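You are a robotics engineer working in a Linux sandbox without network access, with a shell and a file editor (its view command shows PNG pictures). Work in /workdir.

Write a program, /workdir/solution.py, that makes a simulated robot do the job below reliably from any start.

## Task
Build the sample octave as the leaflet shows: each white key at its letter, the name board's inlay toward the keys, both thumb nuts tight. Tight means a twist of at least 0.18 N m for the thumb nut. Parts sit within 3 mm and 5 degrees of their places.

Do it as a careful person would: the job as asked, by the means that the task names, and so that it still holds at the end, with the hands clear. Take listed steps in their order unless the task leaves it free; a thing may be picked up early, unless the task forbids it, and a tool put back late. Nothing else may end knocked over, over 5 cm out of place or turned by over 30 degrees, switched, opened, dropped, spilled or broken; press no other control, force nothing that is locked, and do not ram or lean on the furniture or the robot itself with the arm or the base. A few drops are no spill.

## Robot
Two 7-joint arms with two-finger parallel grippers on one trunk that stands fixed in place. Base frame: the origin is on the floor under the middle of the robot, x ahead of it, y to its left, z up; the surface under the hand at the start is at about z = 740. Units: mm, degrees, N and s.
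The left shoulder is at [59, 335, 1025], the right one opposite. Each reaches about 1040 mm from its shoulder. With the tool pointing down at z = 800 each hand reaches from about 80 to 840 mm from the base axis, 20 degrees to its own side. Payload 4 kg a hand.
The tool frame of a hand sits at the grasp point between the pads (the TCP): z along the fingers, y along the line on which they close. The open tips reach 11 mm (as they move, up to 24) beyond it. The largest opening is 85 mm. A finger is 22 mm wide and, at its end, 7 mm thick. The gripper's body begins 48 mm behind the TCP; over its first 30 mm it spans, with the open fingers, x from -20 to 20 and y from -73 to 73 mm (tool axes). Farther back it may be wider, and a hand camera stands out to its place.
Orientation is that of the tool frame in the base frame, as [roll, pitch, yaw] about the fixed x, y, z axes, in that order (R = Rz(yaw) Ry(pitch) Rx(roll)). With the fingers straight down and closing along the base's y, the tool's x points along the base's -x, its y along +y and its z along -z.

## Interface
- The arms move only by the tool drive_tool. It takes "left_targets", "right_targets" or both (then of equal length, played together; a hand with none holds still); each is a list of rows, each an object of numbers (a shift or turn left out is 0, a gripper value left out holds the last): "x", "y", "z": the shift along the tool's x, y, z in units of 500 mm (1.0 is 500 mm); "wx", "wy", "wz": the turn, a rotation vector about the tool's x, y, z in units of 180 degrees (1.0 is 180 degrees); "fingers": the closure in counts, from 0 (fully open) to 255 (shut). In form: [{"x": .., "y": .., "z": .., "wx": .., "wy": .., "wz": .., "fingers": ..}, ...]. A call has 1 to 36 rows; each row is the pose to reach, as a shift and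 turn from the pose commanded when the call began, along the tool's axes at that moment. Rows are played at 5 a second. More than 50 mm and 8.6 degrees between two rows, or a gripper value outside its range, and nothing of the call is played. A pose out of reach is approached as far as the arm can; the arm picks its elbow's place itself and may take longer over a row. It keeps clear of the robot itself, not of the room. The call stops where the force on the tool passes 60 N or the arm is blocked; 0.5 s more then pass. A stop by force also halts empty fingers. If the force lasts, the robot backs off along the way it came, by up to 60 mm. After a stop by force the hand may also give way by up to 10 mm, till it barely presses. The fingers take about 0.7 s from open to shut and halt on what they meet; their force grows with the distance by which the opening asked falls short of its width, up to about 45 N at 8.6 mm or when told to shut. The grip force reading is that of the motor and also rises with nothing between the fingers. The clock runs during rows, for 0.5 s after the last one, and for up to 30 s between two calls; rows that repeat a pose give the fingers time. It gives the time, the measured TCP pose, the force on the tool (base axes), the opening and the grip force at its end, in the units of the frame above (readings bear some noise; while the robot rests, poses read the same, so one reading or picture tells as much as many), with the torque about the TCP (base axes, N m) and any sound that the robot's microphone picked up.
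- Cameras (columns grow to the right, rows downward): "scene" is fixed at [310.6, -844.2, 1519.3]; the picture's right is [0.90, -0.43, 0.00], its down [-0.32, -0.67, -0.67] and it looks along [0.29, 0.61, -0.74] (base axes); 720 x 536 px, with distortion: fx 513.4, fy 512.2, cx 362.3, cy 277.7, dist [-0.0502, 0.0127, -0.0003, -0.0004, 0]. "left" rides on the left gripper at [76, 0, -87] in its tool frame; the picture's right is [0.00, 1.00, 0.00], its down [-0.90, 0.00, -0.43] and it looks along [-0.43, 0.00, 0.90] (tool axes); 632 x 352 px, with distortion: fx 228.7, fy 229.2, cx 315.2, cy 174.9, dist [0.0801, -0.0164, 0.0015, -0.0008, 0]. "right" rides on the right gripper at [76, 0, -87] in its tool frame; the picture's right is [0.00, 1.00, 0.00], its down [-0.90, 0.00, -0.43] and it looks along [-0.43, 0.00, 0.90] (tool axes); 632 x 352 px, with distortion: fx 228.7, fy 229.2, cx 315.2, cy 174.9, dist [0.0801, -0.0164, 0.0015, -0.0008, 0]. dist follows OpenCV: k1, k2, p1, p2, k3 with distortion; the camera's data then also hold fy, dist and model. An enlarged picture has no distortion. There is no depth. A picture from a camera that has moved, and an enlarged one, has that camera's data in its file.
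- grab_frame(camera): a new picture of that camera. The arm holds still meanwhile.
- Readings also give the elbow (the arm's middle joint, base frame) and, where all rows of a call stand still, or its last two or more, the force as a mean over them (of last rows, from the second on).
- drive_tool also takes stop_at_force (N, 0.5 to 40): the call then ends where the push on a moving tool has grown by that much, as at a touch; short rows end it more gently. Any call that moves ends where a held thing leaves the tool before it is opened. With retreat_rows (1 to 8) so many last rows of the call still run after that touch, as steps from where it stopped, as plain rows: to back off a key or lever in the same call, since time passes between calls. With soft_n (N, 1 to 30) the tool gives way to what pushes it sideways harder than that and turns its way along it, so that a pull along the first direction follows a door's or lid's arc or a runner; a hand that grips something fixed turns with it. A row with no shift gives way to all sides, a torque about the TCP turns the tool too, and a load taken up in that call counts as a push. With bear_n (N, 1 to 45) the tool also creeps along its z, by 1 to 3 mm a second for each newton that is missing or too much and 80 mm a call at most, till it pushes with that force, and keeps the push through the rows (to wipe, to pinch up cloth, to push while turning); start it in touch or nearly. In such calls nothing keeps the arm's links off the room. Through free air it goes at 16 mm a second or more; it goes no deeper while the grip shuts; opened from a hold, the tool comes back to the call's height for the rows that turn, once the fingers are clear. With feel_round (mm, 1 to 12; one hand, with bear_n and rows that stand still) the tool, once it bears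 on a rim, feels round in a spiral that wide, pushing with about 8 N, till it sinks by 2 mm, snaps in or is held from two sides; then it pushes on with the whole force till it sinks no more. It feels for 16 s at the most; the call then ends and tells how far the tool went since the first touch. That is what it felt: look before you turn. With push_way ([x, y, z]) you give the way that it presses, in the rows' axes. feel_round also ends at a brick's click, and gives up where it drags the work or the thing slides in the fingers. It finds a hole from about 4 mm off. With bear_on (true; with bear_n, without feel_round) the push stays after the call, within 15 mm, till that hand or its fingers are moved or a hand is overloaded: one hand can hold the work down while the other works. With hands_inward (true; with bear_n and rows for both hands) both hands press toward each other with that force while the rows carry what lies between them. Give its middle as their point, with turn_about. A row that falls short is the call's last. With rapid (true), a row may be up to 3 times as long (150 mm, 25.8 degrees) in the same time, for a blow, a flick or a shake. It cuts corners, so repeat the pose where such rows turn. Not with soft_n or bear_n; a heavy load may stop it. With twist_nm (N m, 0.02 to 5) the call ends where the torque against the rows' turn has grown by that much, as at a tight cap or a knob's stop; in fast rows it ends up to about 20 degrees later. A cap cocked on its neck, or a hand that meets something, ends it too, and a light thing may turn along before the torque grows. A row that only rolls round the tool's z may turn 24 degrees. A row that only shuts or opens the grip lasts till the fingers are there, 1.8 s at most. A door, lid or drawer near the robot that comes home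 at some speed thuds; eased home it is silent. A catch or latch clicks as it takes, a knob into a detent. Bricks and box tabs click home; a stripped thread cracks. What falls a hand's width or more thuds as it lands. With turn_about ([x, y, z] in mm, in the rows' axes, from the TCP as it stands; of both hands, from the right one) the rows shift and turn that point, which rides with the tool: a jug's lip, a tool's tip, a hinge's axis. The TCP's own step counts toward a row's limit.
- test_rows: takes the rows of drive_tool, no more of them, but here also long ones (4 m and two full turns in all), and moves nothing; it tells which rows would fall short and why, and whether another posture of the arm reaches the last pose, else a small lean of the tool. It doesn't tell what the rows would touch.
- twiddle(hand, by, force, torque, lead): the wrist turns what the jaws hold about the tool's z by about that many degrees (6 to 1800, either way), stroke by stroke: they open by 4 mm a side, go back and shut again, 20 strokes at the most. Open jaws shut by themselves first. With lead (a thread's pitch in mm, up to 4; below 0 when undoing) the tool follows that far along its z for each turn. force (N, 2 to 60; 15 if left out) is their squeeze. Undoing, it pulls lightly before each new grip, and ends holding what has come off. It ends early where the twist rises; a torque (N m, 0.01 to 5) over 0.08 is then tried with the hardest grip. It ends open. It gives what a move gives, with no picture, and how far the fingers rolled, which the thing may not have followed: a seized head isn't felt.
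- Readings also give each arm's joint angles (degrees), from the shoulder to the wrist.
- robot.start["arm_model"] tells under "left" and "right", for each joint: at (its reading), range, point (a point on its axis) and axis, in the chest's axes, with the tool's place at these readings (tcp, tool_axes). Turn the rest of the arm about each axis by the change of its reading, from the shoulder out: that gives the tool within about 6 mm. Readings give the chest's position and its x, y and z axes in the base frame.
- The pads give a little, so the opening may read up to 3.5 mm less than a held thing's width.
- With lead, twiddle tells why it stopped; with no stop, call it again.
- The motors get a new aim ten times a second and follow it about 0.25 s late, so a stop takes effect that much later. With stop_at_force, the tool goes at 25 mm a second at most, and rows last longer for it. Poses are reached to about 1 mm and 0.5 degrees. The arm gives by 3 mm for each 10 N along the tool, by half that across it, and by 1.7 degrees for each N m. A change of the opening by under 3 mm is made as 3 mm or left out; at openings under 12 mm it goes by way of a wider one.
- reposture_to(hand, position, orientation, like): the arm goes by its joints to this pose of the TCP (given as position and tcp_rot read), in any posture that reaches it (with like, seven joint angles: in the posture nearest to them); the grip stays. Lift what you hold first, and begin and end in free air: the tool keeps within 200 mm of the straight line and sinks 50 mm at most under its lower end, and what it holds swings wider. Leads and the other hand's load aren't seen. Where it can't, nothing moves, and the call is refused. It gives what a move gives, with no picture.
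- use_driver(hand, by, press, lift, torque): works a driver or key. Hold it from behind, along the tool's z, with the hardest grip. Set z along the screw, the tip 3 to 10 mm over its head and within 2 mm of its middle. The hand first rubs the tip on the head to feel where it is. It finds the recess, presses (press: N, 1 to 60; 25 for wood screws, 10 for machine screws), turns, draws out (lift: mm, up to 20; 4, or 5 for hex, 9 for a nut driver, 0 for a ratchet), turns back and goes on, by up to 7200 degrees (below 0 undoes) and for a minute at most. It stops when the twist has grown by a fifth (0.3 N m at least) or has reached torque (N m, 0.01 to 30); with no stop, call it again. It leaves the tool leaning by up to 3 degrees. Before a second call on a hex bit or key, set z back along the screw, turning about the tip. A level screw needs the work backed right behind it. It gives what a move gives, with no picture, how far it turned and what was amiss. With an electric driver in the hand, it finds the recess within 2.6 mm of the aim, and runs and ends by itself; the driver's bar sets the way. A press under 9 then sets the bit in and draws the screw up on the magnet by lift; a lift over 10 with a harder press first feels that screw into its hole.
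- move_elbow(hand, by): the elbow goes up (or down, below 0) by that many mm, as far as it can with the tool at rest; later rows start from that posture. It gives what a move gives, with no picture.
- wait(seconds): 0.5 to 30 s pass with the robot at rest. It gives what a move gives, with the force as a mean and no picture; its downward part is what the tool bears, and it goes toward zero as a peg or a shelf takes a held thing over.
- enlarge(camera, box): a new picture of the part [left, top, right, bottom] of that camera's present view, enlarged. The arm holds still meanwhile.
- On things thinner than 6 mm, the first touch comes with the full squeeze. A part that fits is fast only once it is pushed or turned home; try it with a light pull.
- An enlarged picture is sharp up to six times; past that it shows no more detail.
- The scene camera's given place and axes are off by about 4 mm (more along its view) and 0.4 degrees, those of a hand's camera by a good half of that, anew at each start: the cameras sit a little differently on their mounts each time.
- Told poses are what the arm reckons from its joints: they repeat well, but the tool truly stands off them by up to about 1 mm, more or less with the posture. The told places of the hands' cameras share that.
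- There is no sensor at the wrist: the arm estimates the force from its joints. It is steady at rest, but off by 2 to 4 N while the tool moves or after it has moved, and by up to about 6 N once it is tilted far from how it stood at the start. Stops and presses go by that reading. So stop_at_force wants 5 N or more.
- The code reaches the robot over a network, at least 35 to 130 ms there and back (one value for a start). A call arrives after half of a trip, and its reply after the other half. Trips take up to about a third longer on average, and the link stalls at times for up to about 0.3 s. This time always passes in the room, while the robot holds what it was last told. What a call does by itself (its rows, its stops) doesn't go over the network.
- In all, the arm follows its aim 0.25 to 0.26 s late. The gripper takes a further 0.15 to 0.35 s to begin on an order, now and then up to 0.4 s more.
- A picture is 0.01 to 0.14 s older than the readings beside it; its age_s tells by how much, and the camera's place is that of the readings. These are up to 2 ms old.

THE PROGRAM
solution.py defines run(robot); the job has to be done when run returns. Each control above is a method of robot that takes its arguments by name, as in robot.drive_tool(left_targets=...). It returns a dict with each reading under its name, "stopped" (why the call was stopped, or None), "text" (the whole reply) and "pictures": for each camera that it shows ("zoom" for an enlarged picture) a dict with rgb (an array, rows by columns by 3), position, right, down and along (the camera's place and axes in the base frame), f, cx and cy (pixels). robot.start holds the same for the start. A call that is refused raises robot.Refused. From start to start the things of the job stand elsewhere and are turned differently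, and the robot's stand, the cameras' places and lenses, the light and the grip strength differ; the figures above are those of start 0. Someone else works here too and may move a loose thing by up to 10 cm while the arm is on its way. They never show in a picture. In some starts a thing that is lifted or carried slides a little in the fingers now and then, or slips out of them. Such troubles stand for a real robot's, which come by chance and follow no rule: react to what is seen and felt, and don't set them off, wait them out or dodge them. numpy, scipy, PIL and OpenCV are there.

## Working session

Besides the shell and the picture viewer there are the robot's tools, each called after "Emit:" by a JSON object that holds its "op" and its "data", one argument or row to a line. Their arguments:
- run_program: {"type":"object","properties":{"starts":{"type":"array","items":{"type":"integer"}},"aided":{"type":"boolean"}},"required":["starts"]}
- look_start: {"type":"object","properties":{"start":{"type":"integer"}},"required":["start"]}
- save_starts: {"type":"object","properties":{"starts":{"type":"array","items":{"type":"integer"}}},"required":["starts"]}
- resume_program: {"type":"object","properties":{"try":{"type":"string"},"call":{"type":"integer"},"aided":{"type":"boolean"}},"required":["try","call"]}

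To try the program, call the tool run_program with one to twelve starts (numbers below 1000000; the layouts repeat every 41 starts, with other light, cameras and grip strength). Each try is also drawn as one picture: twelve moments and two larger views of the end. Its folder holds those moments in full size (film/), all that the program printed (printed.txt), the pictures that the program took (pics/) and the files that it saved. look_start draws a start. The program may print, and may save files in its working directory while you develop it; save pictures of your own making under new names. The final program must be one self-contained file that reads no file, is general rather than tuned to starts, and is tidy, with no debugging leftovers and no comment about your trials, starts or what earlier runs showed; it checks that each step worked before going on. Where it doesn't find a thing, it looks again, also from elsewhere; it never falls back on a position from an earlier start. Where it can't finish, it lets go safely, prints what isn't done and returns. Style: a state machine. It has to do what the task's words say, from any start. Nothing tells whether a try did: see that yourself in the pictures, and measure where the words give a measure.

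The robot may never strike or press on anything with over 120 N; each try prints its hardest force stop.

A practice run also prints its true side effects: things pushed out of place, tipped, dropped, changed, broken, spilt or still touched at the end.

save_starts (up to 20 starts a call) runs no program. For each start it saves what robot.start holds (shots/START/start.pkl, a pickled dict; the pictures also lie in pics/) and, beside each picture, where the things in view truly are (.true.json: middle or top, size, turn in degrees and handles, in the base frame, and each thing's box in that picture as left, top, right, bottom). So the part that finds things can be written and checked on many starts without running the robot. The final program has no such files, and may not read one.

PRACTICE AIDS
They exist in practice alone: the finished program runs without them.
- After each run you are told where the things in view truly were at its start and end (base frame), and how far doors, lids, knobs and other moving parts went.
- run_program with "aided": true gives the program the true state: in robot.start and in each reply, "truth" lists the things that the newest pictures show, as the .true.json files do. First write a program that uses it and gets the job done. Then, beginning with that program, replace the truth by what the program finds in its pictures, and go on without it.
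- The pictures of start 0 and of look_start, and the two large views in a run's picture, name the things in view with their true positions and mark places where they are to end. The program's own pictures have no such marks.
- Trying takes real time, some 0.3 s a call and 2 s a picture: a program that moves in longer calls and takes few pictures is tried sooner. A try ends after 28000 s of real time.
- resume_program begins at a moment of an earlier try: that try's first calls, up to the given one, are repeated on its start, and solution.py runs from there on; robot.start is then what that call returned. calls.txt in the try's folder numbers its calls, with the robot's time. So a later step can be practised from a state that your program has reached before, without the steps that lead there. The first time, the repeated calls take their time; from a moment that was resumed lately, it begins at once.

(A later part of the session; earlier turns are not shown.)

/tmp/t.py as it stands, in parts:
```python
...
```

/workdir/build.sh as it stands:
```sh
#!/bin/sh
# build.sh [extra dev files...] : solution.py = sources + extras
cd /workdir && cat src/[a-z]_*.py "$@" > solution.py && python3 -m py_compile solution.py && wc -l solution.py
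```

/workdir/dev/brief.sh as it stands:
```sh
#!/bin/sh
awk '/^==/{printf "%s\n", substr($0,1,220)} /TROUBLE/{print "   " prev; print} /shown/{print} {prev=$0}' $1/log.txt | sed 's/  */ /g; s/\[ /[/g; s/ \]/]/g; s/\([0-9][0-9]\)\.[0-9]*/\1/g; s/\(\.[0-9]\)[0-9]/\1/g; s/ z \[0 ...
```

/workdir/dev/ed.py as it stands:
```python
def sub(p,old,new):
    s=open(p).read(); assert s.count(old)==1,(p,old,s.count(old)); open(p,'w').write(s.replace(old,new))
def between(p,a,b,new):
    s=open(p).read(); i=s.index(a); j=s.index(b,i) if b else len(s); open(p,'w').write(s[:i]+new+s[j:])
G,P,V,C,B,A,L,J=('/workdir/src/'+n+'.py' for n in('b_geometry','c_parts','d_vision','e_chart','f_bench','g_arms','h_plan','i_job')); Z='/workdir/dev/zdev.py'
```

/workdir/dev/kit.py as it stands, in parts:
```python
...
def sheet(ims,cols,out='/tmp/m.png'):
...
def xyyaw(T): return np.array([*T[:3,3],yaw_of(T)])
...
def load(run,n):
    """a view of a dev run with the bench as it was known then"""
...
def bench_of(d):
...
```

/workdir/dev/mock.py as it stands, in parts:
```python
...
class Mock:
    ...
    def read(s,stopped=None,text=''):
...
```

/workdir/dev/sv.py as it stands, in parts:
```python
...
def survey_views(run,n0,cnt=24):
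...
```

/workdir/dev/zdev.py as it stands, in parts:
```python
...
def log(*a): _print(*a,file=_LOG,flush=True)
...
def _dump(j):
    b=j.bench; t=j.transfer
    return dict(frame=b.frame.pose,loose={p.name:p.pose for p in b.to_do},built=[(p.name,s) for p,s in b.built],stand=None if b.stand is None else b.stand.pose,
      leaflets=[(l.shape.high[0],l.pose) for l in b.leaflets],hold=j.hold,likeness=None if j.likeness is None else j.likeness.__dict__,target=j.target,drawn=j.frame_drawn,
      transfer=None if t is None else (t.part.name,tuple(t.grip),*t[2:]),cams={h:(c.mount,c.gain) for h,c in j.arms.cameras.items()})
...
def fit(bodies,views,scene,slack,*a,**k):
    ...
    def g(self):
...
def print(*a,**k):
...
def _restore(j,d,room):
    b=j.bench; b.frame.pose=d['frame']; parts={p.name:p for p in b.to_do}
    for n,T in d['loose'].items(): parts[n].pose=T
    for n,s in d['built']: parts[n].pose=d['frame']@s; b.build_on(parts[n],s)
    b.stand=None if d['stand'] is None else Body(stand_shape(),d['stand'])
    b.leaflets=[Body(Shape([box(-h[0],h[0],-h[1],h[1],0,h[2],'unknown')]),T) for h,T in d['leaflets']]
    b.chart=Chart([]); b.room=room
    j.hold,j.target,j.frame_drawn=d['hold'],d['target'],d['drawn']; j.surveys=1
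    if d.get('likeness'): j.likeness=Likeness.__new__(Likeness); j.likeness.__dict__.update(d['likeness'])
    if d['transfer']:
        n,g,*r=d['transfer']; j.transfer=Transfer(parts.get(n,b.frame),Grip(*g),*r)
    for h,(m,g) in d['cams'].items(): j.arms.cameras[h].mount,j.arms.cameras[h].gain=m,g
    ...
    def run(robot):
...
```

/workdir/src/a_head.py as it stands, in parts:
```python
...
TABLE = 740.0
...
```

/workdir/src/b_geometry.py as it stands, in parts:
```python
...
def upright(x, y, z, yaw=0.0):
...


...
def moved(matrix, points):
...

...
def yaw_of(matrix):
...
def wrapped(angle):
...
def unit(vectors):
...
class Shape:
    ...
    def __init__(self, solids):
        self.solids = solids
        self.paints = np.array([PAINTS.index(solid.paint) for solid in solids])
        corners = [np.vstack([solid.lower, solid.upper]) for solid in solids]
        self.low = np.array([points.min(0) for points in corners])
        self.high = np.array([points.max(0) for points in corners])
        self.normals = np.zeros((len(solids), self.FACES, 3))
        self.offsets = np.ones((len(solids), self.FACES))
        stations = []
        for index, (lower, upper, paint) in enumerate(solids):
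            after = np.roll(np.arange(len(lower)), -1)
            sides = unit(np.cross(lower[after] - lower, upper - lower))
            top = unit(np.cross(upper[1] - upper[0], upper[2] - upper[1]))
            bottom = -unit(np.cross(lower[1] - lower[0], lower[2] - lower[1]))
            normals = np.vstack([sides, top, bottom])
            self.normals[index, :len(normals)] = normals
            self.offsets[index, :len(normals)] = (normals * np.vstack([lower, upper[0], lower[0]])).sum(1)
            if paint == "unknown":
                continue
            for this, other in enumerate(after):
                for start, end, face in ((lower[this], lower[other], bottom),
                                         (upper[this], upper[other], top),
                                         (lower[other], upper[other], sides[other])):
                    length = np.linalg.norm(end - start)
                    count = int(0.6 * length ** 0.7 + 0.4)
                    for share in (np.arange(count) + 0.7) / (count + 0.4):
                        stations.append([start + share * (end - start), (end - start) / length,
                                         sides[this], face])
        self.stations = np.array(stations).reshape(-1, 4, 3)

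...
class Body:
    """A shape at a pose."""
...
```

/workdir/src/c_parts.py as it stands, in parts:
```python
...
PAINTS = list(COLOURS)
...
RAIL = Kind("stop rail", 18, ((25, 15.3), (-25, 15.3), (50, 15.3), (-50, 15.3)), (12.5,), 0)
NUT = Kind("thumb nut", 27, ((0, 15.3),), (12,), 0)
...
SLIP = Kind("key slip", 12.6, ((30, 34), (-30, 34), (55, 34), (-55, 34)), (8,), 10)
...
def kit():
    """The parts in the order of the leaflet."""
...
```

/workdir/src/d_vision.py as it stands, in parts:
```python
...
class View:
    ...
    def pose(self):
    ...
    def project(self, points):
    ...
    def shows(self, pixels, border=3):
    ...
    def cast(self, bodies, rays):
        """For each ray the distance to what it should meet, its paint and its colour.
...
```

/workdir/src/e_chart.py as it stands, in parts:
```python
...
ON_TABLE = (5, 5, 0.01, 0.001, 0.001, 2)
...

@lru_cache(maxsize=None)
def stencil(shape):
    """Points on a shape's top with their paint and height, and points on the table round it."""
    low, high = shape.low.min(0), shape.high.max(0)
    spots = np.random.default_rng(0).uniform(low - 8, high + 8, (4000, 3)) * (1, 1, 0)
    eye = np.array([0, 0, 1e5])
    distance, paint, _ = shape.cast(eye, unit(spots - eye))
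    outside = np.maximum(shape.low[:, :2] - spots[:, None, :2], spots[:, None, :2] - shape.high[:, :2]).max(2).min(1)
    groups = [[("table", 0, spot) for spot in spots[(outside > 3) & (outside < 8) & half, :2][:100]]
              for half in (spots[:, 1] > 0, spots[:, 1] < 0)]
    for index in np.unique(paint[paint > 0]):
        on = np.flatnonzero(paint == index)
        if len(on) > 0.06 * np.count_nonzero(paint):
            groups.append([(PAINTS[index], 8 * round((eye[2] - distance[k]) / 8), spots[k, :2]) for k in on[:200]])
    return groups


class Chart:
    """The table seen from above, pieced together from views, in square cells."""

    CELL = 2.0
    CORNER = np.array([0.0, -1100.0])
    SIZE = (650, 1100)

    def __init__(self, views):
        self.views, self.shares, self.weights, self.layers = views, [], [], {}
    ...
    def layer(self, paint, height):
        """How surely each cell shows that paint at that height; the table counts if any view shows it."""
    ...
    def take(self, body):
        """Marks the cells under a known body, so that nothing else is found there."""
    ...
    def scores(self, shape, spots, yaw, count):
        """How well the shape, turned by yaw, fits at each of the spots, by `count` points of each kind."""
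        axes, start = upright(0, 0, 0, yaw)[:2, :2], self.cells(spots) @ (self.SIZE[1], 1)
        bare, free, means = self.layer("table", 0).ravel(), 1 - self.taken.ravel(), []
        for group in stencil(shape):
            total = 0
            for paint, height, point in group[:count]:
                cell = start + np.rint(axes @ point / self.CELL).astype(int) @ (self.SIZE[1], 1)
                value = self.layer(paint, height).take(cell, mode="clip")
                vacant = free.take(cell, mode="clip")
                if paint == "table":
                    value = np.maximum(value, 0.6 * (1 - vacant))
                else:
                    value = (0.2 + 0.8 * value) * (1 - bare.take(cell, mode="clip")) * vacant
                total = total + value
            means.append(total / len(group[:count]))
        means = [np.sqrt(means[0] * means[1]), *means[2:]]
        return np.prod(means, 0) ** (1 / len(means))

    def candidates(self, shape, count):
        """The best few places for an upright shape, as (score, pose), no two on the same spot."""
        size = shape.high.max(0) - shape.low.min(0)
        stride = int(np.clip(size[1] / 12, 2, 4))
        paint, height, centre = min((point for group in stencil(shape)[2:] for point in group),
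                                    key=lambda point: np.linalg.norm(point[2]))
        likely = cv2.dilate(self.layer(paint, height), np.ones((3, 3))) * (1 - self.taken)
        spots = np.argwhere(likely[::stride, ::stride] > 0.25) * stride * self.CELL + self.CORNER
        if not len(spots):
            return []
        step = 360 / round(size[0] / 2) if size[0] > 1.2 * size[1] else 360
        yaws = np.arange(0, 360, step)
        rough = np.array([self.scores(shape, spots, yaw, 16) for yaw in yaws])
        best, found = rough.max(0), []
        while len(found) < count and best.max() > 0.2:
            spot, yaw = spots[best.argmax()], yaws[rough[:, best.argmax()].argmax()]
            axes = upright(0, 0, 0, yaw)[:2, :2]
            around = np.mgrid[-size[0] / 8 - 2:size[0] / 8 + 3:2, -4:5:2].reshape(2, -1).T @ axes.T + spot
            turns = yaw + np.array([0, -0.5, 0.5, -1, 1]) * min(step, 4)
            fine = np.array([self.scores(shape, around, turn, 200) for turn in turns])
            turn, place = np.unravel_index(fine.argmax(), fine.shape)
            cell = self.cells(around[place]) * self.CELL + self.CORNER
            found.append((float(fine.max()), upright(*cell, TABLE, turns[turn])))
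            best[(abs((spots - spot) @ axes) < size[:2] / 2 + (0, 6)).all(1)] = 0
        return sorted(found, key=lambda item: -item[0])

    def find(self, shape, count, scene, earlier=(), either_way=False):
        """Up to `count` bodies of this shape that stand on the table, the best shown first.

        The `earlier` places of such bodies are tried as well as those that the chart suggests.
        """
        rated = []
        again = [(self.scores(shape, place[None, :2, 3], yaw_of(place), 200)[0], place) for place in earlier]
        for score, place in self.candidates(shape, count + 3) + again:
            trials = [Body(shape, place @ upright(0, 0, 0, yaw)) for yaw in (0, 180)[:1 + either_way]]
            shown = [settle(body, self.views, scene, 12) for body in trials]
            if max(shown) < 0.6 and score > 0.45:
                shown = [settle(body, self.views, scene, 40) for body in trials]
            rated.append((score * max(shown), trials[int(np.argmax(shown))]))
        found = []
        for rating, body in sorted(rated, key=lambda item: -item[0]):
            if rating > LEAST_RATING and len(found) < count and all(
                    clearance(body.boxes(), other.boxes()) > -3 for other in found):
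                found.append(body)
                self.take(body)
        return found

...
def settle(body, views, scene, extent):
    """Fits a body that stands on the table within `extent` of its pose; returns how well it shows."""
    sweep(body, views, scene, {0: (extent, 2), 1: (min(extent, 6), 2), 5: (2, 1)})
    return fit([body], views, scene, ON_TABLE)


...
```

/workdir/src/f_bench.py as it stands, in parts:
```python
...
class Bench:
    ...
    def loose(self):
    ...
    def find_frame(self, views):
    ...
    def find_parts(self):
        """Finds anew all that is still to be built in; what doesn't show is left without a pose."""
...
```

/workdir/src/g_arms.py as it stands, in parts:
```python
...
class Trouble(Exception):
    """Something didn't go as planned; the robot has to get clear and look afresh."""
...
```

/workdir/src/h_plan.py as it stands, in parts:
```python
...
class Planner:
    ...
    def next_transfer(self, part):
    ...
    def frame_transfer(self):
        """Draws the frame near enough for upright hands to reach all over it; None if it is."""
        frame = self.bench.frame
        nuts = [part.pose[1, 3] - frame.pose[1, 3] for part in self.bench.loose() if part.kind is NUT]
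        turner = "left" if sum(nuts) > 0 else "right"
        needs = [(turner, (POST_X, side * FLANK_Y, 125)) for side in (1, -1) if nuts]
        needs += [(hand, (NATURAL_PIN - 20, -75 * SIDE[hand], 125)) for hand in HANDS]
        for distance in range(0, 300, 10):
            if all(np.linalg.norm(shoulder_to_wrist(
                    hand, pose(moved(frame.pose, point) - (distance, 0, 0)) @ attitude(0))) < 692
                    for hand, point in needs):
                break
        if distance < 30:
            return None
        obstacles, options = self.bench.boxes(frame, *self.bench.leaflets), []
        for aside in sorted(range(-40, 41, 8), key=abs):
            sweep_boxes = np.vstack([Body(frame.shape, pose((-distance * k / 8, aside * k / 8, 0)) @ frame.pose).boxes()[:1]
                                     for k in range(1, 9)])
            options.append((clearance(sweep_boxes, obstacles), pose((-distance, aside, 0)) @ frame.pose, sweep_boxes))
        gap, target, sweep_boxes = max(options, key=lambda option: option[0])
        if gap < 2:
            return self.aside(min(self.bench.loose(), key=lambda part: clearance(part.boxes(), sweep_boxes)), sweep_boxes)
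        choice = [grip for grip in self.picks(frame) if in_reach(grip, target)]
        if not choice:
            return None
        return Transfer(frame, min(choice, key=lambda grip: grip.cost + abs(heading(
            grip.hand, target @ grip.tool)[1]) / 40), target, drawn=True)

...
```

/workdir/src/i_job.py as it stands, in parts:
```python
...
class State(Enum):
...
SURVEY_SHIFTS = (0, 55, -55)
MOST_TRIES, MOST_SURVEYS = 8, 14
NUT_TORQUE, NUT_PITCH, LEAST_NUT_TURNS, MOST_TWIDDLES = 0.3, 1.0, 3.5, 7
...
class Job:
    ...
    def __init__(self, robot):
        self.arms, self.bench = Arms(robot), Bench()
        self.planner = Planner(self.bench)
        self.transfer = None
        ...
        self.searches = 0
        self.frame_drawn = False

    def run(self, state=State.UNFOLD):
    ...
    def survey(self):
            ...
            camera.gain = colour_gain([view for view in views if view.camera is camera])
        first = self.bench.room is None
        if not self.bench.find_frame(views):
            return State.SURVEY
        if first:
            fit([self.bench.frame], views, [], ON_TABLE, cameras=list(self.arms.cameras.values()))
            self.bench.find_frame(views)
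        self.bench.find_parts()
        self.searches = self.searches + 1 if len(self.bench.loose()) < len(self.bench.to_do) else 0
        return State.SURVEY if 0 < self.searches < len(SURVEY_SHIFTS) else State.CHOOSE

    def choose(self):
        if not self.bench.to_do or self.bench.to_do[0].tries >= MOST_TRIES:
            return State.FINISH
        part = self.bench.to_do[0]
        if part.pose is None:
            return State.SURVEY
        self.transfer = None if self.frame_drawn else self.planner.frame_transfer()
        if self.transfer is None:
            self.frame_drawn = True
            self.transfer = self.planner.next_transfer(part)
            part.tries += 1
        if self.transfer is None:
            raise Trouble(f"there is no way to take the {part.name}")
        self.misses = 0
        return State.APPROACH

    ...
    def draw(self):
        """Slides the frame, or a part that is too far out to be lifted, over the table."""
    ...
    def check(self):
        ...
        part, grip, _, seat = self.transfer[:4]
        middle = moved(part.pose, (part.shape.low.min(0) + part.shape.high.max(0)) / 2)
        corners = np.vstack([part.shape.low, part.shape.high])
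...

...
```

View /tmp/m.png

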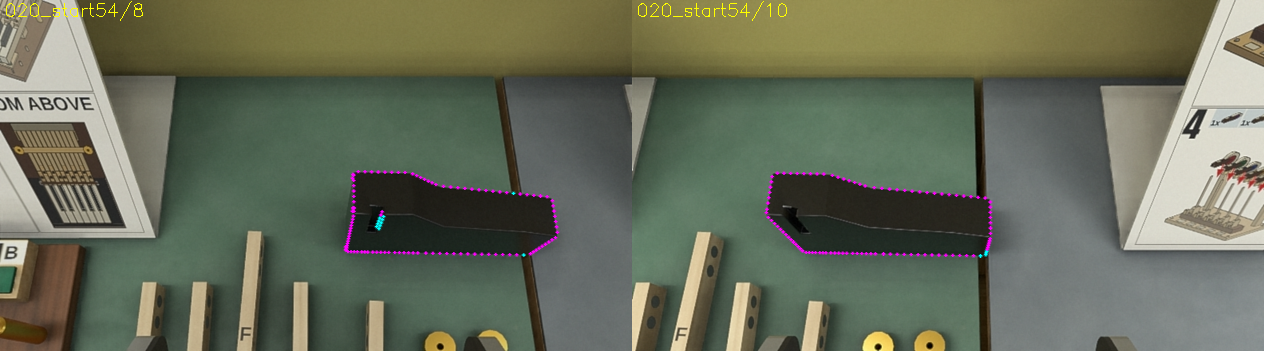

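```bash
cd /workdir && cat > /tmp/e.py <<'E'
exec(open('/workdir/dev/ed.py').read())
between(C,"@lru_cache(maxsize=None)\ndef stencil","class Chart:",'''@lru_cache(maxsize=None)
def stencil(shape):
    """Points on either side of a shape and points on its top, each as (paint, height, place)."""
    low, high = shape.low.min(0), shape.high.max(0)
    spots = np.random.default_rng(0).uniform(low - 8, high + 8, (4000, 3)) * (1, 1, 0)
    eye = np.array([0, 0, 1e5])
    distance, paint, _ = shape.cast(eye, unit(spots - eye))
    outside = np.maximum(shape.low[:, :2] - spots[:, None, :2], spots[:, None, :2] - shape.high[:, :2]).max(2)
    beside, rim = abs(outside.min(1) - 5.5) < 2.5, 24 * (shape.high[outside.argmin(1), 2] // 24)
    groups = [[("table", rim[k], spots[k, :2]) for k in np.flatnonzero(beside & half)[:100]]
              for half in (spots[:, 1] > 0, spots[:, 1] < 0)]
    for index in np.unique(paint[paint > 0]):
        on = np.flatnonzero(paint == index)
        if len(on) > 0.06 * np.count_nonzero(paint):
            groups.append([(PAINTS[index], 8 * round((eye[2] - distance[k]) / 8), spots[k, :2]) for k in on[:200]])
    return groups


''')
sub(C,"""                vacant = free.take(cell, mode="clip")
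                if paint == "table":
                    value = np.maximum(value, 0.6 * (1 - vacant))
                else:
                    value = (0.2 + 0.8 * value) * (1 - bare.take(cell, mode="clip")) * vacant
""","""                vacant, table = free.take(cell, mode="clip"), bare.take(cell, mode="clip")
                if paint == "table":
                    value = np.maximum(np.maximum(0.85 * value, table), 0.6 * (1 - vacant))
                else:
                    value = (0.2 + 0.8 * value) * (1 - table) * vacant
""")
sub(C,"{0: (extent, 2), 1: (min(extent, 6), 2), 5: (2, 1)})","{0: (extent, 2), 1: (min(extent, 6), 2), 5: (2, 1) if extent < 20 else (9, 1.5)})")
E
python3 /tmp/e.py; python3 /tmp/t.py | cut -c1-200
```

```text
2 cand 0.88 [568. 348. 740.   0.] [([570.0, 349.0, -1.0], 0.78), ([569.0, 349.0, 180.0], 0.6), ([570.0, 349.0, -1.0], 0.78), ([569.0, 349.0, 180.0], 0.61)]
2 cand 0.71 [ 912. -590.  740.   88.] [([908.0, -599.0, 89.0], 0.89), ([909.0, -599.0, -91.0], 0.58), ([908.0, -599.0, 89.0], 0.89), ([909.0, -599.0, -91.0], 0.58)]
2 cand 0.70 [636. 350. 740. 178.] [([652.0, 347.0, 178.0], 0.38), ([632.0, 349.0, -1.0], 0.17), ([654.0, 347.0, 178.0], 0.42), ([613.0, 349.0, -0.0], 0.34)]
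2 cand 0.59 [496. 342. 740.  21.] [([504.0, 349.0, 22.0], 0.03), ([503.0, 347.0, -156.0], 0.05), ([533.0, 360.0, 14.0], 0.05), ([534.0, 362.0, -165.0], 0.09)]
2 cand 0.50 [580. 328. 740. 106.] [([583.0, 326.0, 106.0], 0.06), ([586.0, 321.0, -73.0], 0.05), ([588.0, 321.0, 112.0], 0.06), ([587.0, 309.0, -78.0], 0.06)]
true [0.62] 0.8866626936380864
34 cand 0.74 [ 572.  350.  740. -180.] [([570.0, 349.0, 180.0], 0.7), ([570.0, 349.0, -0.0], 0.89), ([570.0, 349.0, 180.0], 0.7), ([570.0, 349.0, -0.0], 0.89)]
34 cand 0.69 [ 912. -588.  740.   88.] [([908.0, -598.0, 89.0], 0.91), ([908.0, -598.0, -91.0], 0.67), ([908.0, -598.0, 89.0], 0.91), ([908.0, -598.0, -91.0], 0.67)]
34 cand 0.56 [504. 344. 740.  16.] [([515.0, 348.0, 13.0], 0.04), ([514.0, 348.0, -166.0], 0.04), ([524.0, 351.0, 6.0], 0.1), ([542.0, 359.0, -170.0], 0.06)]
34 cand 0.55 [564. 378. 740.  29.] [([563.0, 370.0, 27.0], 0.1), ([563.0, 385.0, -152.0], 0.08), ([561.0, 374.0, 19.0], 0.13), ([565.0, 371.0, -162.0], 0.11)]
34 cand 0.53 [ 934. -554.  740.  147.] [([948.0, -563.0, 149.0], 0.03), ([943.0, -566.0, -35.0], 0.04), ([966.0, -569.0, 141.0], 0.11), ([961.0, -570.0, -43.0], 0.08)]
true [0.62] 0.9145299145299145
66 cand 0.87 [568. 350. 740.   0.] [([570.0, 349.0, -0.0], 0.8), ([570.0, 349.0, 180.0], 0.47), ([570.0, 349.0, -0.0], 0.8), ([570.0, 349.0, 180.0], 0.47)]
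66 cand 0.74 [ 912. -588.  740.   88.] [([909.0, -598.0, 89.0], 0.94), ([909.0, -598.0, -91.0], 0.56), ([909.0, -598.0, 89.0], 0.94), ([909.0, -598.0, -91.0], 0.56)]
66 cand 0.66 [ 636.  356.  740. -172.] [([645.0, 352.0, -176.0], 0.14), ([641.0, 350.0, 1.0], 0.12), ([604.0, 349.0, 180.0], 0.18), ([593.0, 349.0, -0.0], 0.17)]
66 cand 0.65 [502. 346. 740.   8.] [([514.0, 349.0, -0.0], 0.11), ([511.0, 351.0, -171.0], 0.04), ([543.0, 349.0, -0.0], 0.12), ([542.0, 349.0, 180.0], 0.06)]
66 cand 0.63 [ 912. -530.  740.  -94.] [([910.0, -543.0, -91.0], 0.04), ([910.0, -557.0, 89.0], 0.02), ([909.0, -574.0, -91.0], 0.08), ([909.0, -583.0, 89.0], 0.06)]
true [0.66] 0.938684547705372
```

```bash
cd /workdir && cat > dev/reg.py <<'E'
"""regression of the survey on recorded runs: reg.py run[:k] ... (k-th survey); prints what differs from the run's own result"""
exec(open('/workdir/dev/sv.py').read().split("if __name__")[0])
import re
for a in sys.argv[1:]:
    run,*k=a.split(':'); run=glob.glob(f'/workdir/runs/{run}*')[0]
    ns=[int(m) for m in re.findall(r'^survey call \d+ t=\d+ pic (\d+)',open(run+'/log.txt').read(),re.M)]
    for n in [ns[int(i)] for i in (k[0].split(',') if k else [0])]:
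        t0=time.process_time(); vs,b=survey_views(run,n,32); ok=b.find_frame(vs); b.find_parts(); d=load(run,n+33).d['state']['loose']; out=[]
        for p in b.to_do:
            same=[T for q in b.to_do if q.shape is p.shape for T in [d.get(q.name)] if T is not None]
            if p.pose is None: out.append(p.name+' MISSING'+(' (was too)' if d.get(p.name) is None else ''))
            elif not any(np.linalg.norm((T-p.pose)[:3,3])<3 and (p.kind in(NUT,RAIL,SLIP) or abs(wrapped(yaw_of(T)-yaw_of(p.pose)))<2) for T in same): out.append(f"{p.name} {xyyaw(p.pose).round()} was {None if d.get(p.name) is None else xyyaw(d[p.name]).round()}")
        print(os.path.basename(run),n,ok,'leaflets',[l.pose[:2,3].round().tolist() for l in b.leaflets],out,'cpu %.0f'%(time.process_time()-t0),flush=True)
E
./build.sh dev/zdev.py; python3 - <<'E'
exec(open('/workdir/dev/kit.py').read())
d=pickle.load(open('/tmp/s54.pkl','rb')); d['loose']['treble key block']=upright(908.5,-598.4,TABLE,88.7); pickle.dump(d,open('/tmp/s54.pkl','wb'))
E
(python3 dev/reg.py 019_start41 019_start44 019_start46 019_start57:0,1 020_start50 020_start52 020_start54 > /tmp/reg.txt 2>&1 &) ; time timeout 560 python3 dev/mock.py /tmp/s54.pkl; dev/brief.sh /tmp/mock 150; grep MOCK /tmp/mock/log.txt | head; cat /tmp/reg.txt
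```

```text
1778 solution.py
('Not done:', 'stop rail, left thumb nut, right thumb nut, b
on frame: 12 ['key C', 'key D', 'key E', 'sharp 1', 'sharp 2', 'key F', 'key G', 'key A', 'key B', 'sharp 3', 'sharp 4', 'sharp 5']
Traceback (most recent call last):
  File "/workdir/dev/reg.py", line 8, in <module>
    t0=time.process_time(); vs,b=survey_views(run,n,32); ok=b.find_frame(vs); b.find_parts(); d=load(run,n+33).d['state']['loose']; out=[]
                                 ~~~~~~~~~~~~^^^^^^^^^^
  File "<string>", line 5, in survey_views
  File "<string>", line 78, in load
FileNotFoundError: [Errno 2] No such file or directory: '/workdir/runs/019_start41/v035.pkl'
real	6m30.971s
user	11m10.478s
sys	0m12.740s
```

```bash
cd /workdir; tail -20 /tmp/mock/log.txt | cut -c1-260; cat /tmp/reg.txt; ps aux | grep python | head
```

```text
survey call 438 t=353 pic 290
  mounts [array([ 76.24,   1.22, -84.48, -20.03, -20.03,  88.37]), array([ 76.28,   1.19, -84.6 , -20.03, -20.03,  88.37])] rss 653 cpu 47.4
  frame:- stop rail:- left thumb nut:- right thumb nut:- bass key block:- treble key block:- key slip:- name board:-
survey call 486 t=392 pic 322
  mounts [array([ 76.24,   1.22, -84.48, -20.03, -20.03,  88.37]), array([ 76.28,   1.19, -84.6 , -20.03, -20.03,  88.37])] rss 653 cpu 46.1
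  frame:- stop rail:- left thumb nut:- right thumb nut:- bass key block:- treble key block:- key slip:- name board:-
survey call 534 t=431 pic 354
  mounts [array([ 76.24,   1.22, -84.48, -20.03, -20.03,  88.37]), array([ 76.28,   1.19, -84.6 , -20.03, -20.03,  88.37])] rss 653 cpu 45.4
  frame:- stop rail:- left thumb nut:- right thumb nut:- bass key block:- treble key block:- key slip:- name board:-
survey call 582 t=470 pic 386
  mounts [array([ 76.24,   1.22, -84.48, -20.03, -20.03,  88.37]), array([ 76.28,   1.19, -84.6 , -20.03, -20.03,  88.37])] rss 653 cpu 45.4
  frame:- stop rail:- left thumb nut:- right thumb nut:- bass key block:- treble key block:- key slip:- name board:-
survey call 630 t=509 pic 418
  mounts [array([ 76.24,   1.22, -84.48, -20.03, -20.03,  88.37]), array([ 76.28,   1.19, -84.6 , -20.03, -20.03,  88.37])] rss 653 cpu 47.4
  frame:- stop rail:- left thumb nut:- right thumb nut:- bass key block:- treble key block:- key slip:- name board:-
survey call 678 t=548 pic 450
  mounts [array([ 76.24,   1.22, -84.48, -20.03, -20.03,  88.37]), array([ 76.28,   1.19, -84.6 , -20.03, -20.03,  88.37])] rss 653 cpu 0.0
  frame:- stop rail:- left thumb nut:- right thumb nut:- bass key block:- treble key block:- key slip:- name board:-
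finish call 678 t=548 pic 450
Not done: stop rail, left thumb nut, right thumb nut, bass key block, treble key block, key slip, name board
Traceback (most recent call last):
  File "/workdir/dev/reg.py", line 8, in <module>
    t0=time.process_time(); vs,b=survey_views(run,n,32); ok=b.find_frame(vs); b.find_parts(); d=load(run,n+33).d['state']['loose']; out=[]
                                 ~~~~~~~~~~~~^^^^^^^^^^
  File "<string>", line 5, in survey_views
  File "<string>", line 78, in load
FileNotFoundError: [Errno 2] No such file or directory: '/workdir/runs/019_start41/v035.pkl'
agent     5502  0.0  0.0   4320  2672 ?        S    14:36   0:00 grep python
```

```bash
cd /workdir && cat > /tmp/t.py <<'E'
exec(open('/workdir/dev/sv.py').read().split("if __name__")[0])
vs,b=survey_views('/tmp/mock',2,32); d=pickle.load(open('/tmp/s54.pkl','rb')); b=bench_of(d); true=d['frame']
t0=time.time(); ch=Chart(vs); sh=b.frame.shape
print([(g[0][0],len(g),sorted({int(p[1]) for p in g})) for g in stencil(sh)])
print(min((point for group in stencil(sh)[2:] for point in group),key=lambda point: np.linalg.norm(point[2])))
print('true',xyyaw(true),ch.scores(sh,true[None,:2,3],yaw_of(true),200),ch.scores(sh,true[None,:2,3],yaw_of(true),16),time.time()-t0)
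for sc,place in ch.candidates(sh,4): print(sc,xyyaw(place))
t=Body(sh,true); print(settle(t,vs,[],12),xyyaw(t.pose),time.time()-t0)
sheet([draw(v,[t],[t],1) for v in vs if v.shows(v.project(moved(true,(170,0,40))),60)][:4],2)
E
python3 /tmp/t.py
```

```text
[('table', 100, [0]), ('table', 100, [0]), ('white', 200, [32, 56]), ('wood', 200, [16, 32, 56, 64]), ('brown', 200, [16])]
('brown', 16, array([ 0.74, -0.01]))
true [ 336.46 -134.72  740.01    0.28] [0.77] [0.75] 8.307480573654175
0.5327585885245023 [354.   -72.   740.   -14.36]
0.48549658634102905 [ 356.   -222.    740.     28.72]
0.4169124871148733 [ 680.   -214.    740.    161.81]
0.3740708462423584 [ 686.    -40.    740.   -149.36]
0.933628384315951 [ 336.05 -134.24  740.01    0.28] 12.246525287628174
```

View /tmp/m.png

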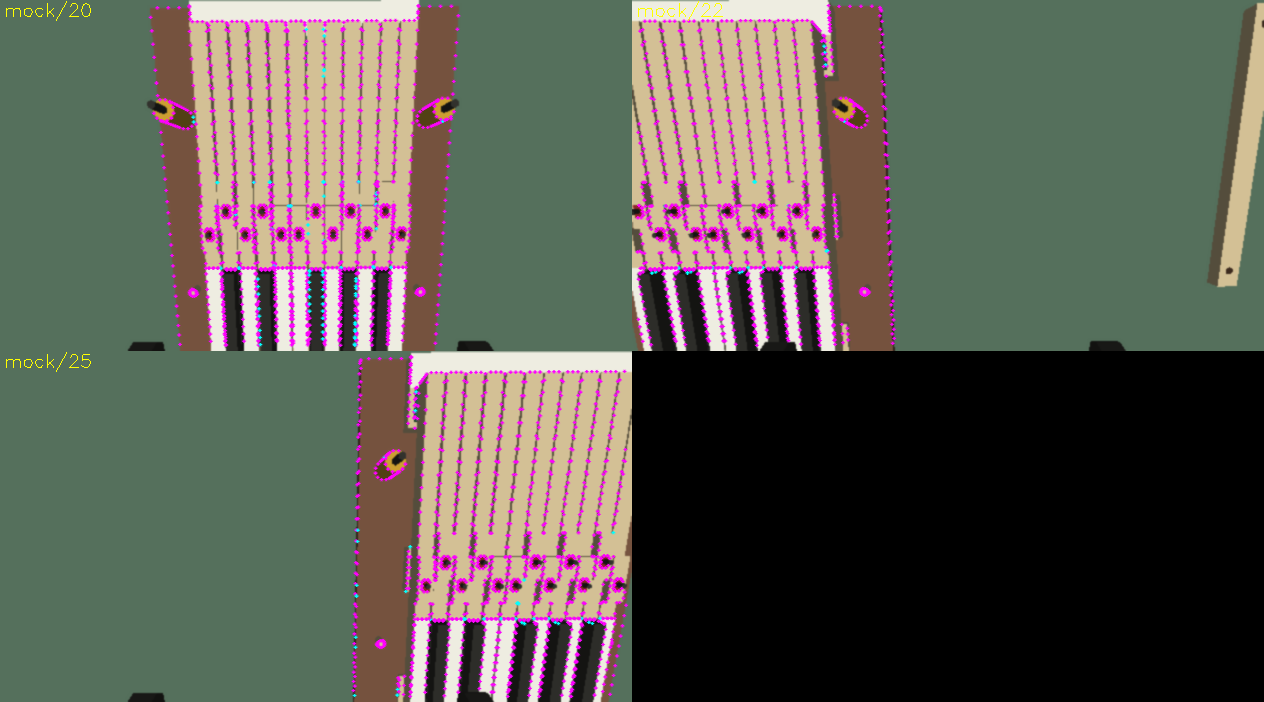

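```bash
cd /workdir && cat > /tmp/e.py <<'E'
exec(open('/workdir/dev/ed.py').read())
sub(G,"""        self.normals = np.zeros((len(solids), self.FACES, 3))
""","""        self.middle = (self.low.min(0) + self.high.max(0)) / 2
        self.size = self.high.max(0) - self.low.min(0)
        self.normals = np.zeros((len(solids), self.FACES, 3))
""")
sub(C,'''each as (paint, height, place)."""
    low, high = shape.low.min(0), shape.high.max(0)
    spots = np.random.default_rng(0).uniform(low - 8, high + 8, (4000, 3)) * (1, 1, 0)
''','''each as (paint, height, offset)."""
    offsets = np.random.default_rng(0).uniform(-shape.size / 2 - 8, shape.size / 2 + 8, (4000, 3))
    spots = (shape.middle + offsets) * (1, 1, 0)
''')
sub(C,'''[("table", rim[k], spots[k, :2]) for k in np.flatnonzero(beside & half)[:100]]
              for half in (spots[:, 1] > 0, spots[:, 1] < 0)]''','''[("table", rim[k], offsets[k, :2]) for k in np.flatnonzero(beside & half)[:100]]
              for half in (offsets[:, 1] > 0, offsets[:, 1] < 0)]''')
sub(C,"/ 8), spots[k, :2]) for k in on[:200]])","/ 8), offsets[k, :2]) for k in on[:200]])")
sub(C,'''"""How well the shape, turned by yaw, fits at each of the spots, by `count` points of each kind."""''','''"""How well the shape, turned by yaw, fits with its middle at each spot, by `count` points a group."""''')
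sub(C,"""        size = shape.high.max(0) - shape.low.min(0)
        stride = int(np.clip(size[1] / 12, 2, 4))
        paint, height, centre = min((point for group in stencil(shape)[2:] for point in group),
                                    key=lambda point: np.linalg.norm(point[2]))
        likely = cv2.dilate(self.layer(paint, height), np.ones((3, 3))) * (1 - self.taken)
""","""        size = shape.size
        stride = int(np.clip(size[1] / 12, 2, 4))
        paint, height, _ = min((point for group in stencil(shape)[2:] for point in group),
                               key=lambda point: np.linalg.norm(point[2]))
        likely = cv2.dilate(self.layer(paint, height), np.ones((2 * stride - 1,) * 2)) * (1 - self.taken)
""")
sub(C,"found.append((float(fine.max()), upright(*cell, TABLE, turns[turn])))","found.append((float(fine.max()), upright(*cell, TABLE, turns[turn]) @ pose(-shape.middle * (1, 1, 0))))")
sub(C,"""        again = [(self.scores(shape, place[None, :2, 3], yaw_of(place), 200)[0], place) for place in earlier]
""","""        again = [(self.scores(shape, moved(place, shape.middle)[None, :2], yaw_of(place), 200)[0], place)
                 for place in earlier]
""")
sub(J,"middle = moved(part.pose, (part.shape.low.min(0) + part.shape.high.max(0)) / 2)","middle = moved(part.pose, part.shape.middle)")
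sub(J,"MOST_TRIES, MOST_SURVEYS = 8, 14","MOST_TRIES, MOST_SURVEYS, MOST_SEARCHES = 8, 30, 3")
between(J,"        first = self.bench.room is None","    def choose(self):",'''        first = self.bench.room is None
        self.searches += 1
        if not self.bench.find_frame(views):
            return State.SURVEY if self.searches < MOST_SEARCHES else State.FINISH
        if first:
            fit([self.bench.frame], views, [], ON_TABLE, cameras=list(self.arms.cameras.values()))
            self.bench.find_frame(views)
        self.bench.find_parts()
        if len(self.bench.loose()) < len(self.bench.to_do) and self.searches < MOST_SEARCHES:
            return State.SURVEY
        return State.CHOOSE

''')
sub(J,"""        if part.pose is None:
            return State.SURVEY
""","""        if part.pose is None:
            return State.SURVEY if self.searches < MOST_SEARCHES else State.FINISH
""")
sub(J,"""            raise Trouble(f"there is no way to take the {part.name}")
        self.misses = 0
""","""            print(f"choose: there is no way to take the {part.name}")
            return State.SURVEY if self.searches < MOST_SEARCHES else State.FINISH
        self.misses = self.searches = 0
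""")
E
python3 /tmp/e.py; ./build.sh dev/zdev.py; sed -i 's/ch.scores(sh,true\[None,:2,3\]/ch.scores(sh,moved(true,sh.middle)[None,:2]/g' /tmp/t.py; python3 /tmp/t.py
(python3 dev/reg.py 019_start44 019_start46 019_start57:0,1 020_start50 020_start52 020_start54 > /tmp/reg.txt 2>&1 &) ; time timeout 500 python3 dev/mock.py /tmp/s54.pkl; dev/brief.sh /tmp/mock 150; grep MOCK /tmp/mock/log.txt | head; cat /tmp/reg.txt
```

```text
1784 solution.py
[('table', 100, [0]), ('table', 100, [0]), ('white', 200, [32, 56]), ('wood', 200, [16, 32, 56, 64]), ('brown', 200, [16])]
('wood', 64, array([ 4.3 , -0.75]))
true [ 336.46 -134.72  740.01    0.28] [0.77] [0.79] 7.548957586288452
0.7739443120354965 [ 333.5 -134.   740.     0. ]
0.933628384315951 [ 336.05 -134.24  740.01    0.28] 11.090592384338379
== frame left at [336 -134 0.2] grip [188 0. 40] flip True cost 0.0 to [296 -134 0.2] table 0
 feel from [-0.2 0.1 62] [0. 0. -0.0] to [-0.1 0.0 36] [0. 0. -0.0] F [0 0 0] w 51
 TROUBLE the hand met something on its way to the frame
== frame left at [336 -134 0.2] grip [188 0. 40] flip True cost 0.0 to [296 -134 0.2] table 0
 feel from [-0.2 0.1 62] [0. 0. -0.0] to [-0.1 0.0 36] [0. 0. -0.0] F [0 0 0] w 51
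 TROUBLE the hand met something on its way to the frame
== frame left at [336 -134 0.2] grip [188 0. 40] flip True cost 0.0 to [296 -134 0.2] table 0
 feel from [-0.2 0.1 62] [0. 0. -0.0] to [-0.1 0.0 36] [0. 0. -0.0] F [0 0 0] w 51
 TROUBLE the hand met something on its way to the frame
== frame left at [336 -134 0.2] grip [188 0. 40] flip True cost 0.0 to [296 -134 0.2] table 0
 feel from [-0.2 0.1 62] [0. 0. -0.0] to [-0.1 0.0 36] [0. 0. -0.0] F [0 0 0] w 51
 TROUBLE the hand met something on its way to the frame
== frame left at [336 -134 0.2] grip [188 0. 40] flip True cost 0.0 to [296 -134 0.2] table 0
 feel from [-0.2 0.1 62] [0. 0. -0.0] to [-0.1 0.0 36] [0. 0. -0.0] F [0 0 0] w 51
 TROUBLE the hand met something on its way to the frame
== frame left at [336 -134 0.2] grip [188 0. 40] flip True cost 0.0 to [296 -134 0.2] table 0
 feel from [-0.2 0.1 62] [0. 0. -0.0] to [-0.1 0.0 36] [0. 0. -0.0] F [0 0 0] w 51
 TROUBLE the hand met something on its way to the frame
== frame left at [336 -134 0.2] grip [188 0. 40] flip True cost 0.0 to [296 -134 0.2] table 0
 feel from [-0.2 0.1 62] [0. 0. -0.0] to [-0.1 0.0 36] [0. 0. -0.0] F [0 0 0] w 51
 TROUBLE the hand met something on its way to the frame
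== frame left at [336 -134 0.2] grip [188 0. 40] flip True cost 0.0 to [296 -134 0.2] table 0
 feel from [-0.2 0.1 62] [0. 0. -0.0] to [-0.1 0.0 36] [0. 0. -0.0] F [0 0 0] w 51
 TROUBLE the hand met something on its way to the frame
== frame left at [336 -134 0.2] grip [188 0. 40] flip True cost 0.0 to [296 -134 0.2] table 0
 feel from [-0.2 0.1 62] [0. 0. -0.0] to [-0.1 0.0 36] [0. 0. -0.0] F [0 0 0] w 51
 TROUBLE the hand met something on its way to the frame
== frame left at [336 -134 0.2] grip [188 0. 40] flip True cost 0.0 to [296 -134 0.2] table 0
 feel from [-0.2 0.1 62] [0. 0. -0.0] to [-0.1 0.0 36] [0. 0. -0.0] F [0 0 0] w 51
 TROUBLE the hand met something on its way to the frame
   MOCK hand hits sharp 3 left 0
   MOCK hand hits sharp 3 left 0
   MOCK hand hits sharp 3 left 0
   MOCK hand hits sharp 3 left 0
   MOCK hand hits sharp 3 left 0
   MOCK hand hits sharp 3 left 0
   MOCK hand hits sharp 3 left 0
   MOCK hand hits sharp 3 left 0
   MOCK hand hits sharp 3 left 0
   MOCK hand hits sharp 3 left 0
019_start44 2 True leaflets [[1053.0, -116.0], [987.0, 682.0], [1135.0, 709.0], [1187.0, -989.0]] [] cpu 53
019_start46 2 True leaflets [[1049.0, -118.0], [987.0, 681.0], [1137.0, 770.0], [1184.0, 595.0]] [] cpu 53
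019_start57 2 True leaflets [[972.0, 757.0], [1058.0, 38.0], [1158.0, 837.0], [1166.0, -957.0]] [] cpu 53
019_start57 49 True leaflets [[1057.0, 36.0], [979.0, 786.0], [1153.0, 835.0]] [] cpu 67
020_start50 2 True leaflets [[904.0, 648.0], [1037.0, -157.0], [1093.0, 714.0]] ['stop rail [ 610. -726.  740.   11.] was None'] cpu 46
020_start52 2 True leaflets [[1055.0, -30.0], [978.0, 730.0], [1151.0, 779.0], [1183.0, -955.0], [1184.0, -804.0]] [] cpu 49
020_start54 2 True leaflets [[1052.0, -120.0], [988.0, 682.0], [1139.0, 733.0], [1186.0, -994.0]] ['treble key block [ 908. -599.  740.   89.] was None'] cpu 44
real	8m20.022s
user	9m21.902s
sys	0m8.656s
```

```bash
cd /workdir && cat > /tmp/e.py <<'E'
exec(open('/workdir/dev/ed.py').read())
sub(J,"""        self.transfer = None if self.frame_drawn else self.planner.frame_transfer()
        if self.transfer is None:
            self.frame_drawn = True
            self.transfer = self.planner.next_transfer(part)
            part.tries += 1
""","""        frame = self.bench.frame
        self.transfer = None if self.bench.built or frame.tries >= MOST_TRIES else self.planner.frame_transfer()
        (frame if self.transfer else part).tries += 1
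        self.transfer = self.transfer or self.planner.next_transfer(part)
""")
sub(J,"        self.frame_drawn = False\n","")
sub(Z,"target=j.target,drawn=j.frame_drawn,","target=j.target,")
sub(Z,"j.hold,j.target,j.frame_drawn=d['hold'],d['target'],d['drawn'];","j.hold,j.target=d['hold'],d['target'];")
E
python3 /tmp/e.py; ./build.sh dev/zdev.py; python3 - <<'E'
exec(open('/workdir/dev/kit.py').read())
d=pickle.load(open('/tmp/s54.pkl','rb')); d['frame']=pose((-40,0,0))@d['frame']; pickle.dump(d,open('/tmp/s54.pkl','wb'))
E
time timeout 560 python3 dev/mock.py /tmp/s54.pkl; dev/brief.sh /tmp/mock 150 | head -40; grep MOCK /tmp/mock/log.txt | head -5
```

```text
1782 solution.py
('The octave is built.',)
on frame: 19 ['key C', 'key D', 'key E', 'sharp 1', 'sharp 2', 'key F', 'key G', 'key A', 'key B', 'sharp 3', 'sharp 4', 'sharp 5']
== stop rail right at [577 -571 1.1] grip [25 0. 26] cost 0.0 to [567 -133 90] seat 0
 shown stop rail [0.1 0.0 0.0 -0.0 0.2 0.]
== left thumb nut right at [798 -588 -1.6] grip [-0.0 0. 27] z [0.2 0. -0.9] cost 12 to [740 -520 -1.6] table 0
== left thumb nut right at [740 -520 -1.6] grip [0. 0. 26] cost 0.0 to [567 -30 0.3] seat 0
 shown left thumb nut [-0.2 -0.0 0.0 0.0 1.7 0.]
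== right thumb nut right at [799 -633 -4.3] grip [-0.3 0. 28] z [0.4 0. -0.9] cost 8.0 to [700 -600 -4.3] table 0
== right thumb nut right at [700 -600 -4.3] grip [0. 0. 26] cost 0.0 to [568 -236 0.3] seat 0
 shown right thumb nut [0.4 0.0 0.6 -0.0 -0.3 -0.]
== bass key block left at [569 349 -0.2] grip [22 0. 65] cost 0.0 to [384 -31 0.2] seat 3
 shown bass key block [0.1 0.0 -0.6 -0.0 0.0 -0.0]
== treble key block right at [908 -598 88] grip [76 0. 80] z [-0.6 -0.4 -0.5] flip True cost 30 to [852 -589 123] table 0
== treble key block right at [855 -586 123] grip [25 0. 67] z [-0.5 0. -0.8] cost 11 to [740 -600 123] table 0
== treble key block right at [740 -600 123] grip [21 0. 75] z [-0.1 0. -0.9] cost 6.2 to [385 -236 0.2] seat 0
 shown treble key block [0.3 0. -0.2 0.1 -0.0 0.0]
== key slip left at [661 404 2.1] grip [30 0. 50] cost 0.0 to [288 -134 -89] seat 10
 shown key slip [-0.0 0.0 -0.4 -0.0 -0.0 0.]
== name board left at [782 350 -167] grip [-14 -0. 46] z [-0.1 0. -0.9] flip True cost 5.7 to [454 -134 90] seat 0
 shown name board [-0.1 -0.0 -0.0 0.0 0.3 0.0]
   MOCK out of reach right [ 810.07 -525.83  820.29]
   MOCK out of reach right [ 810.07 -525.83  820.29]
   MOCK out of reach right [ 810.07 -525.83  944.29]
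   MOCK hand hits key G left 0
   MOCK hand hits key A left 0
real	2m0.572s
user	2m59.356s
sys	0m8.242s
```

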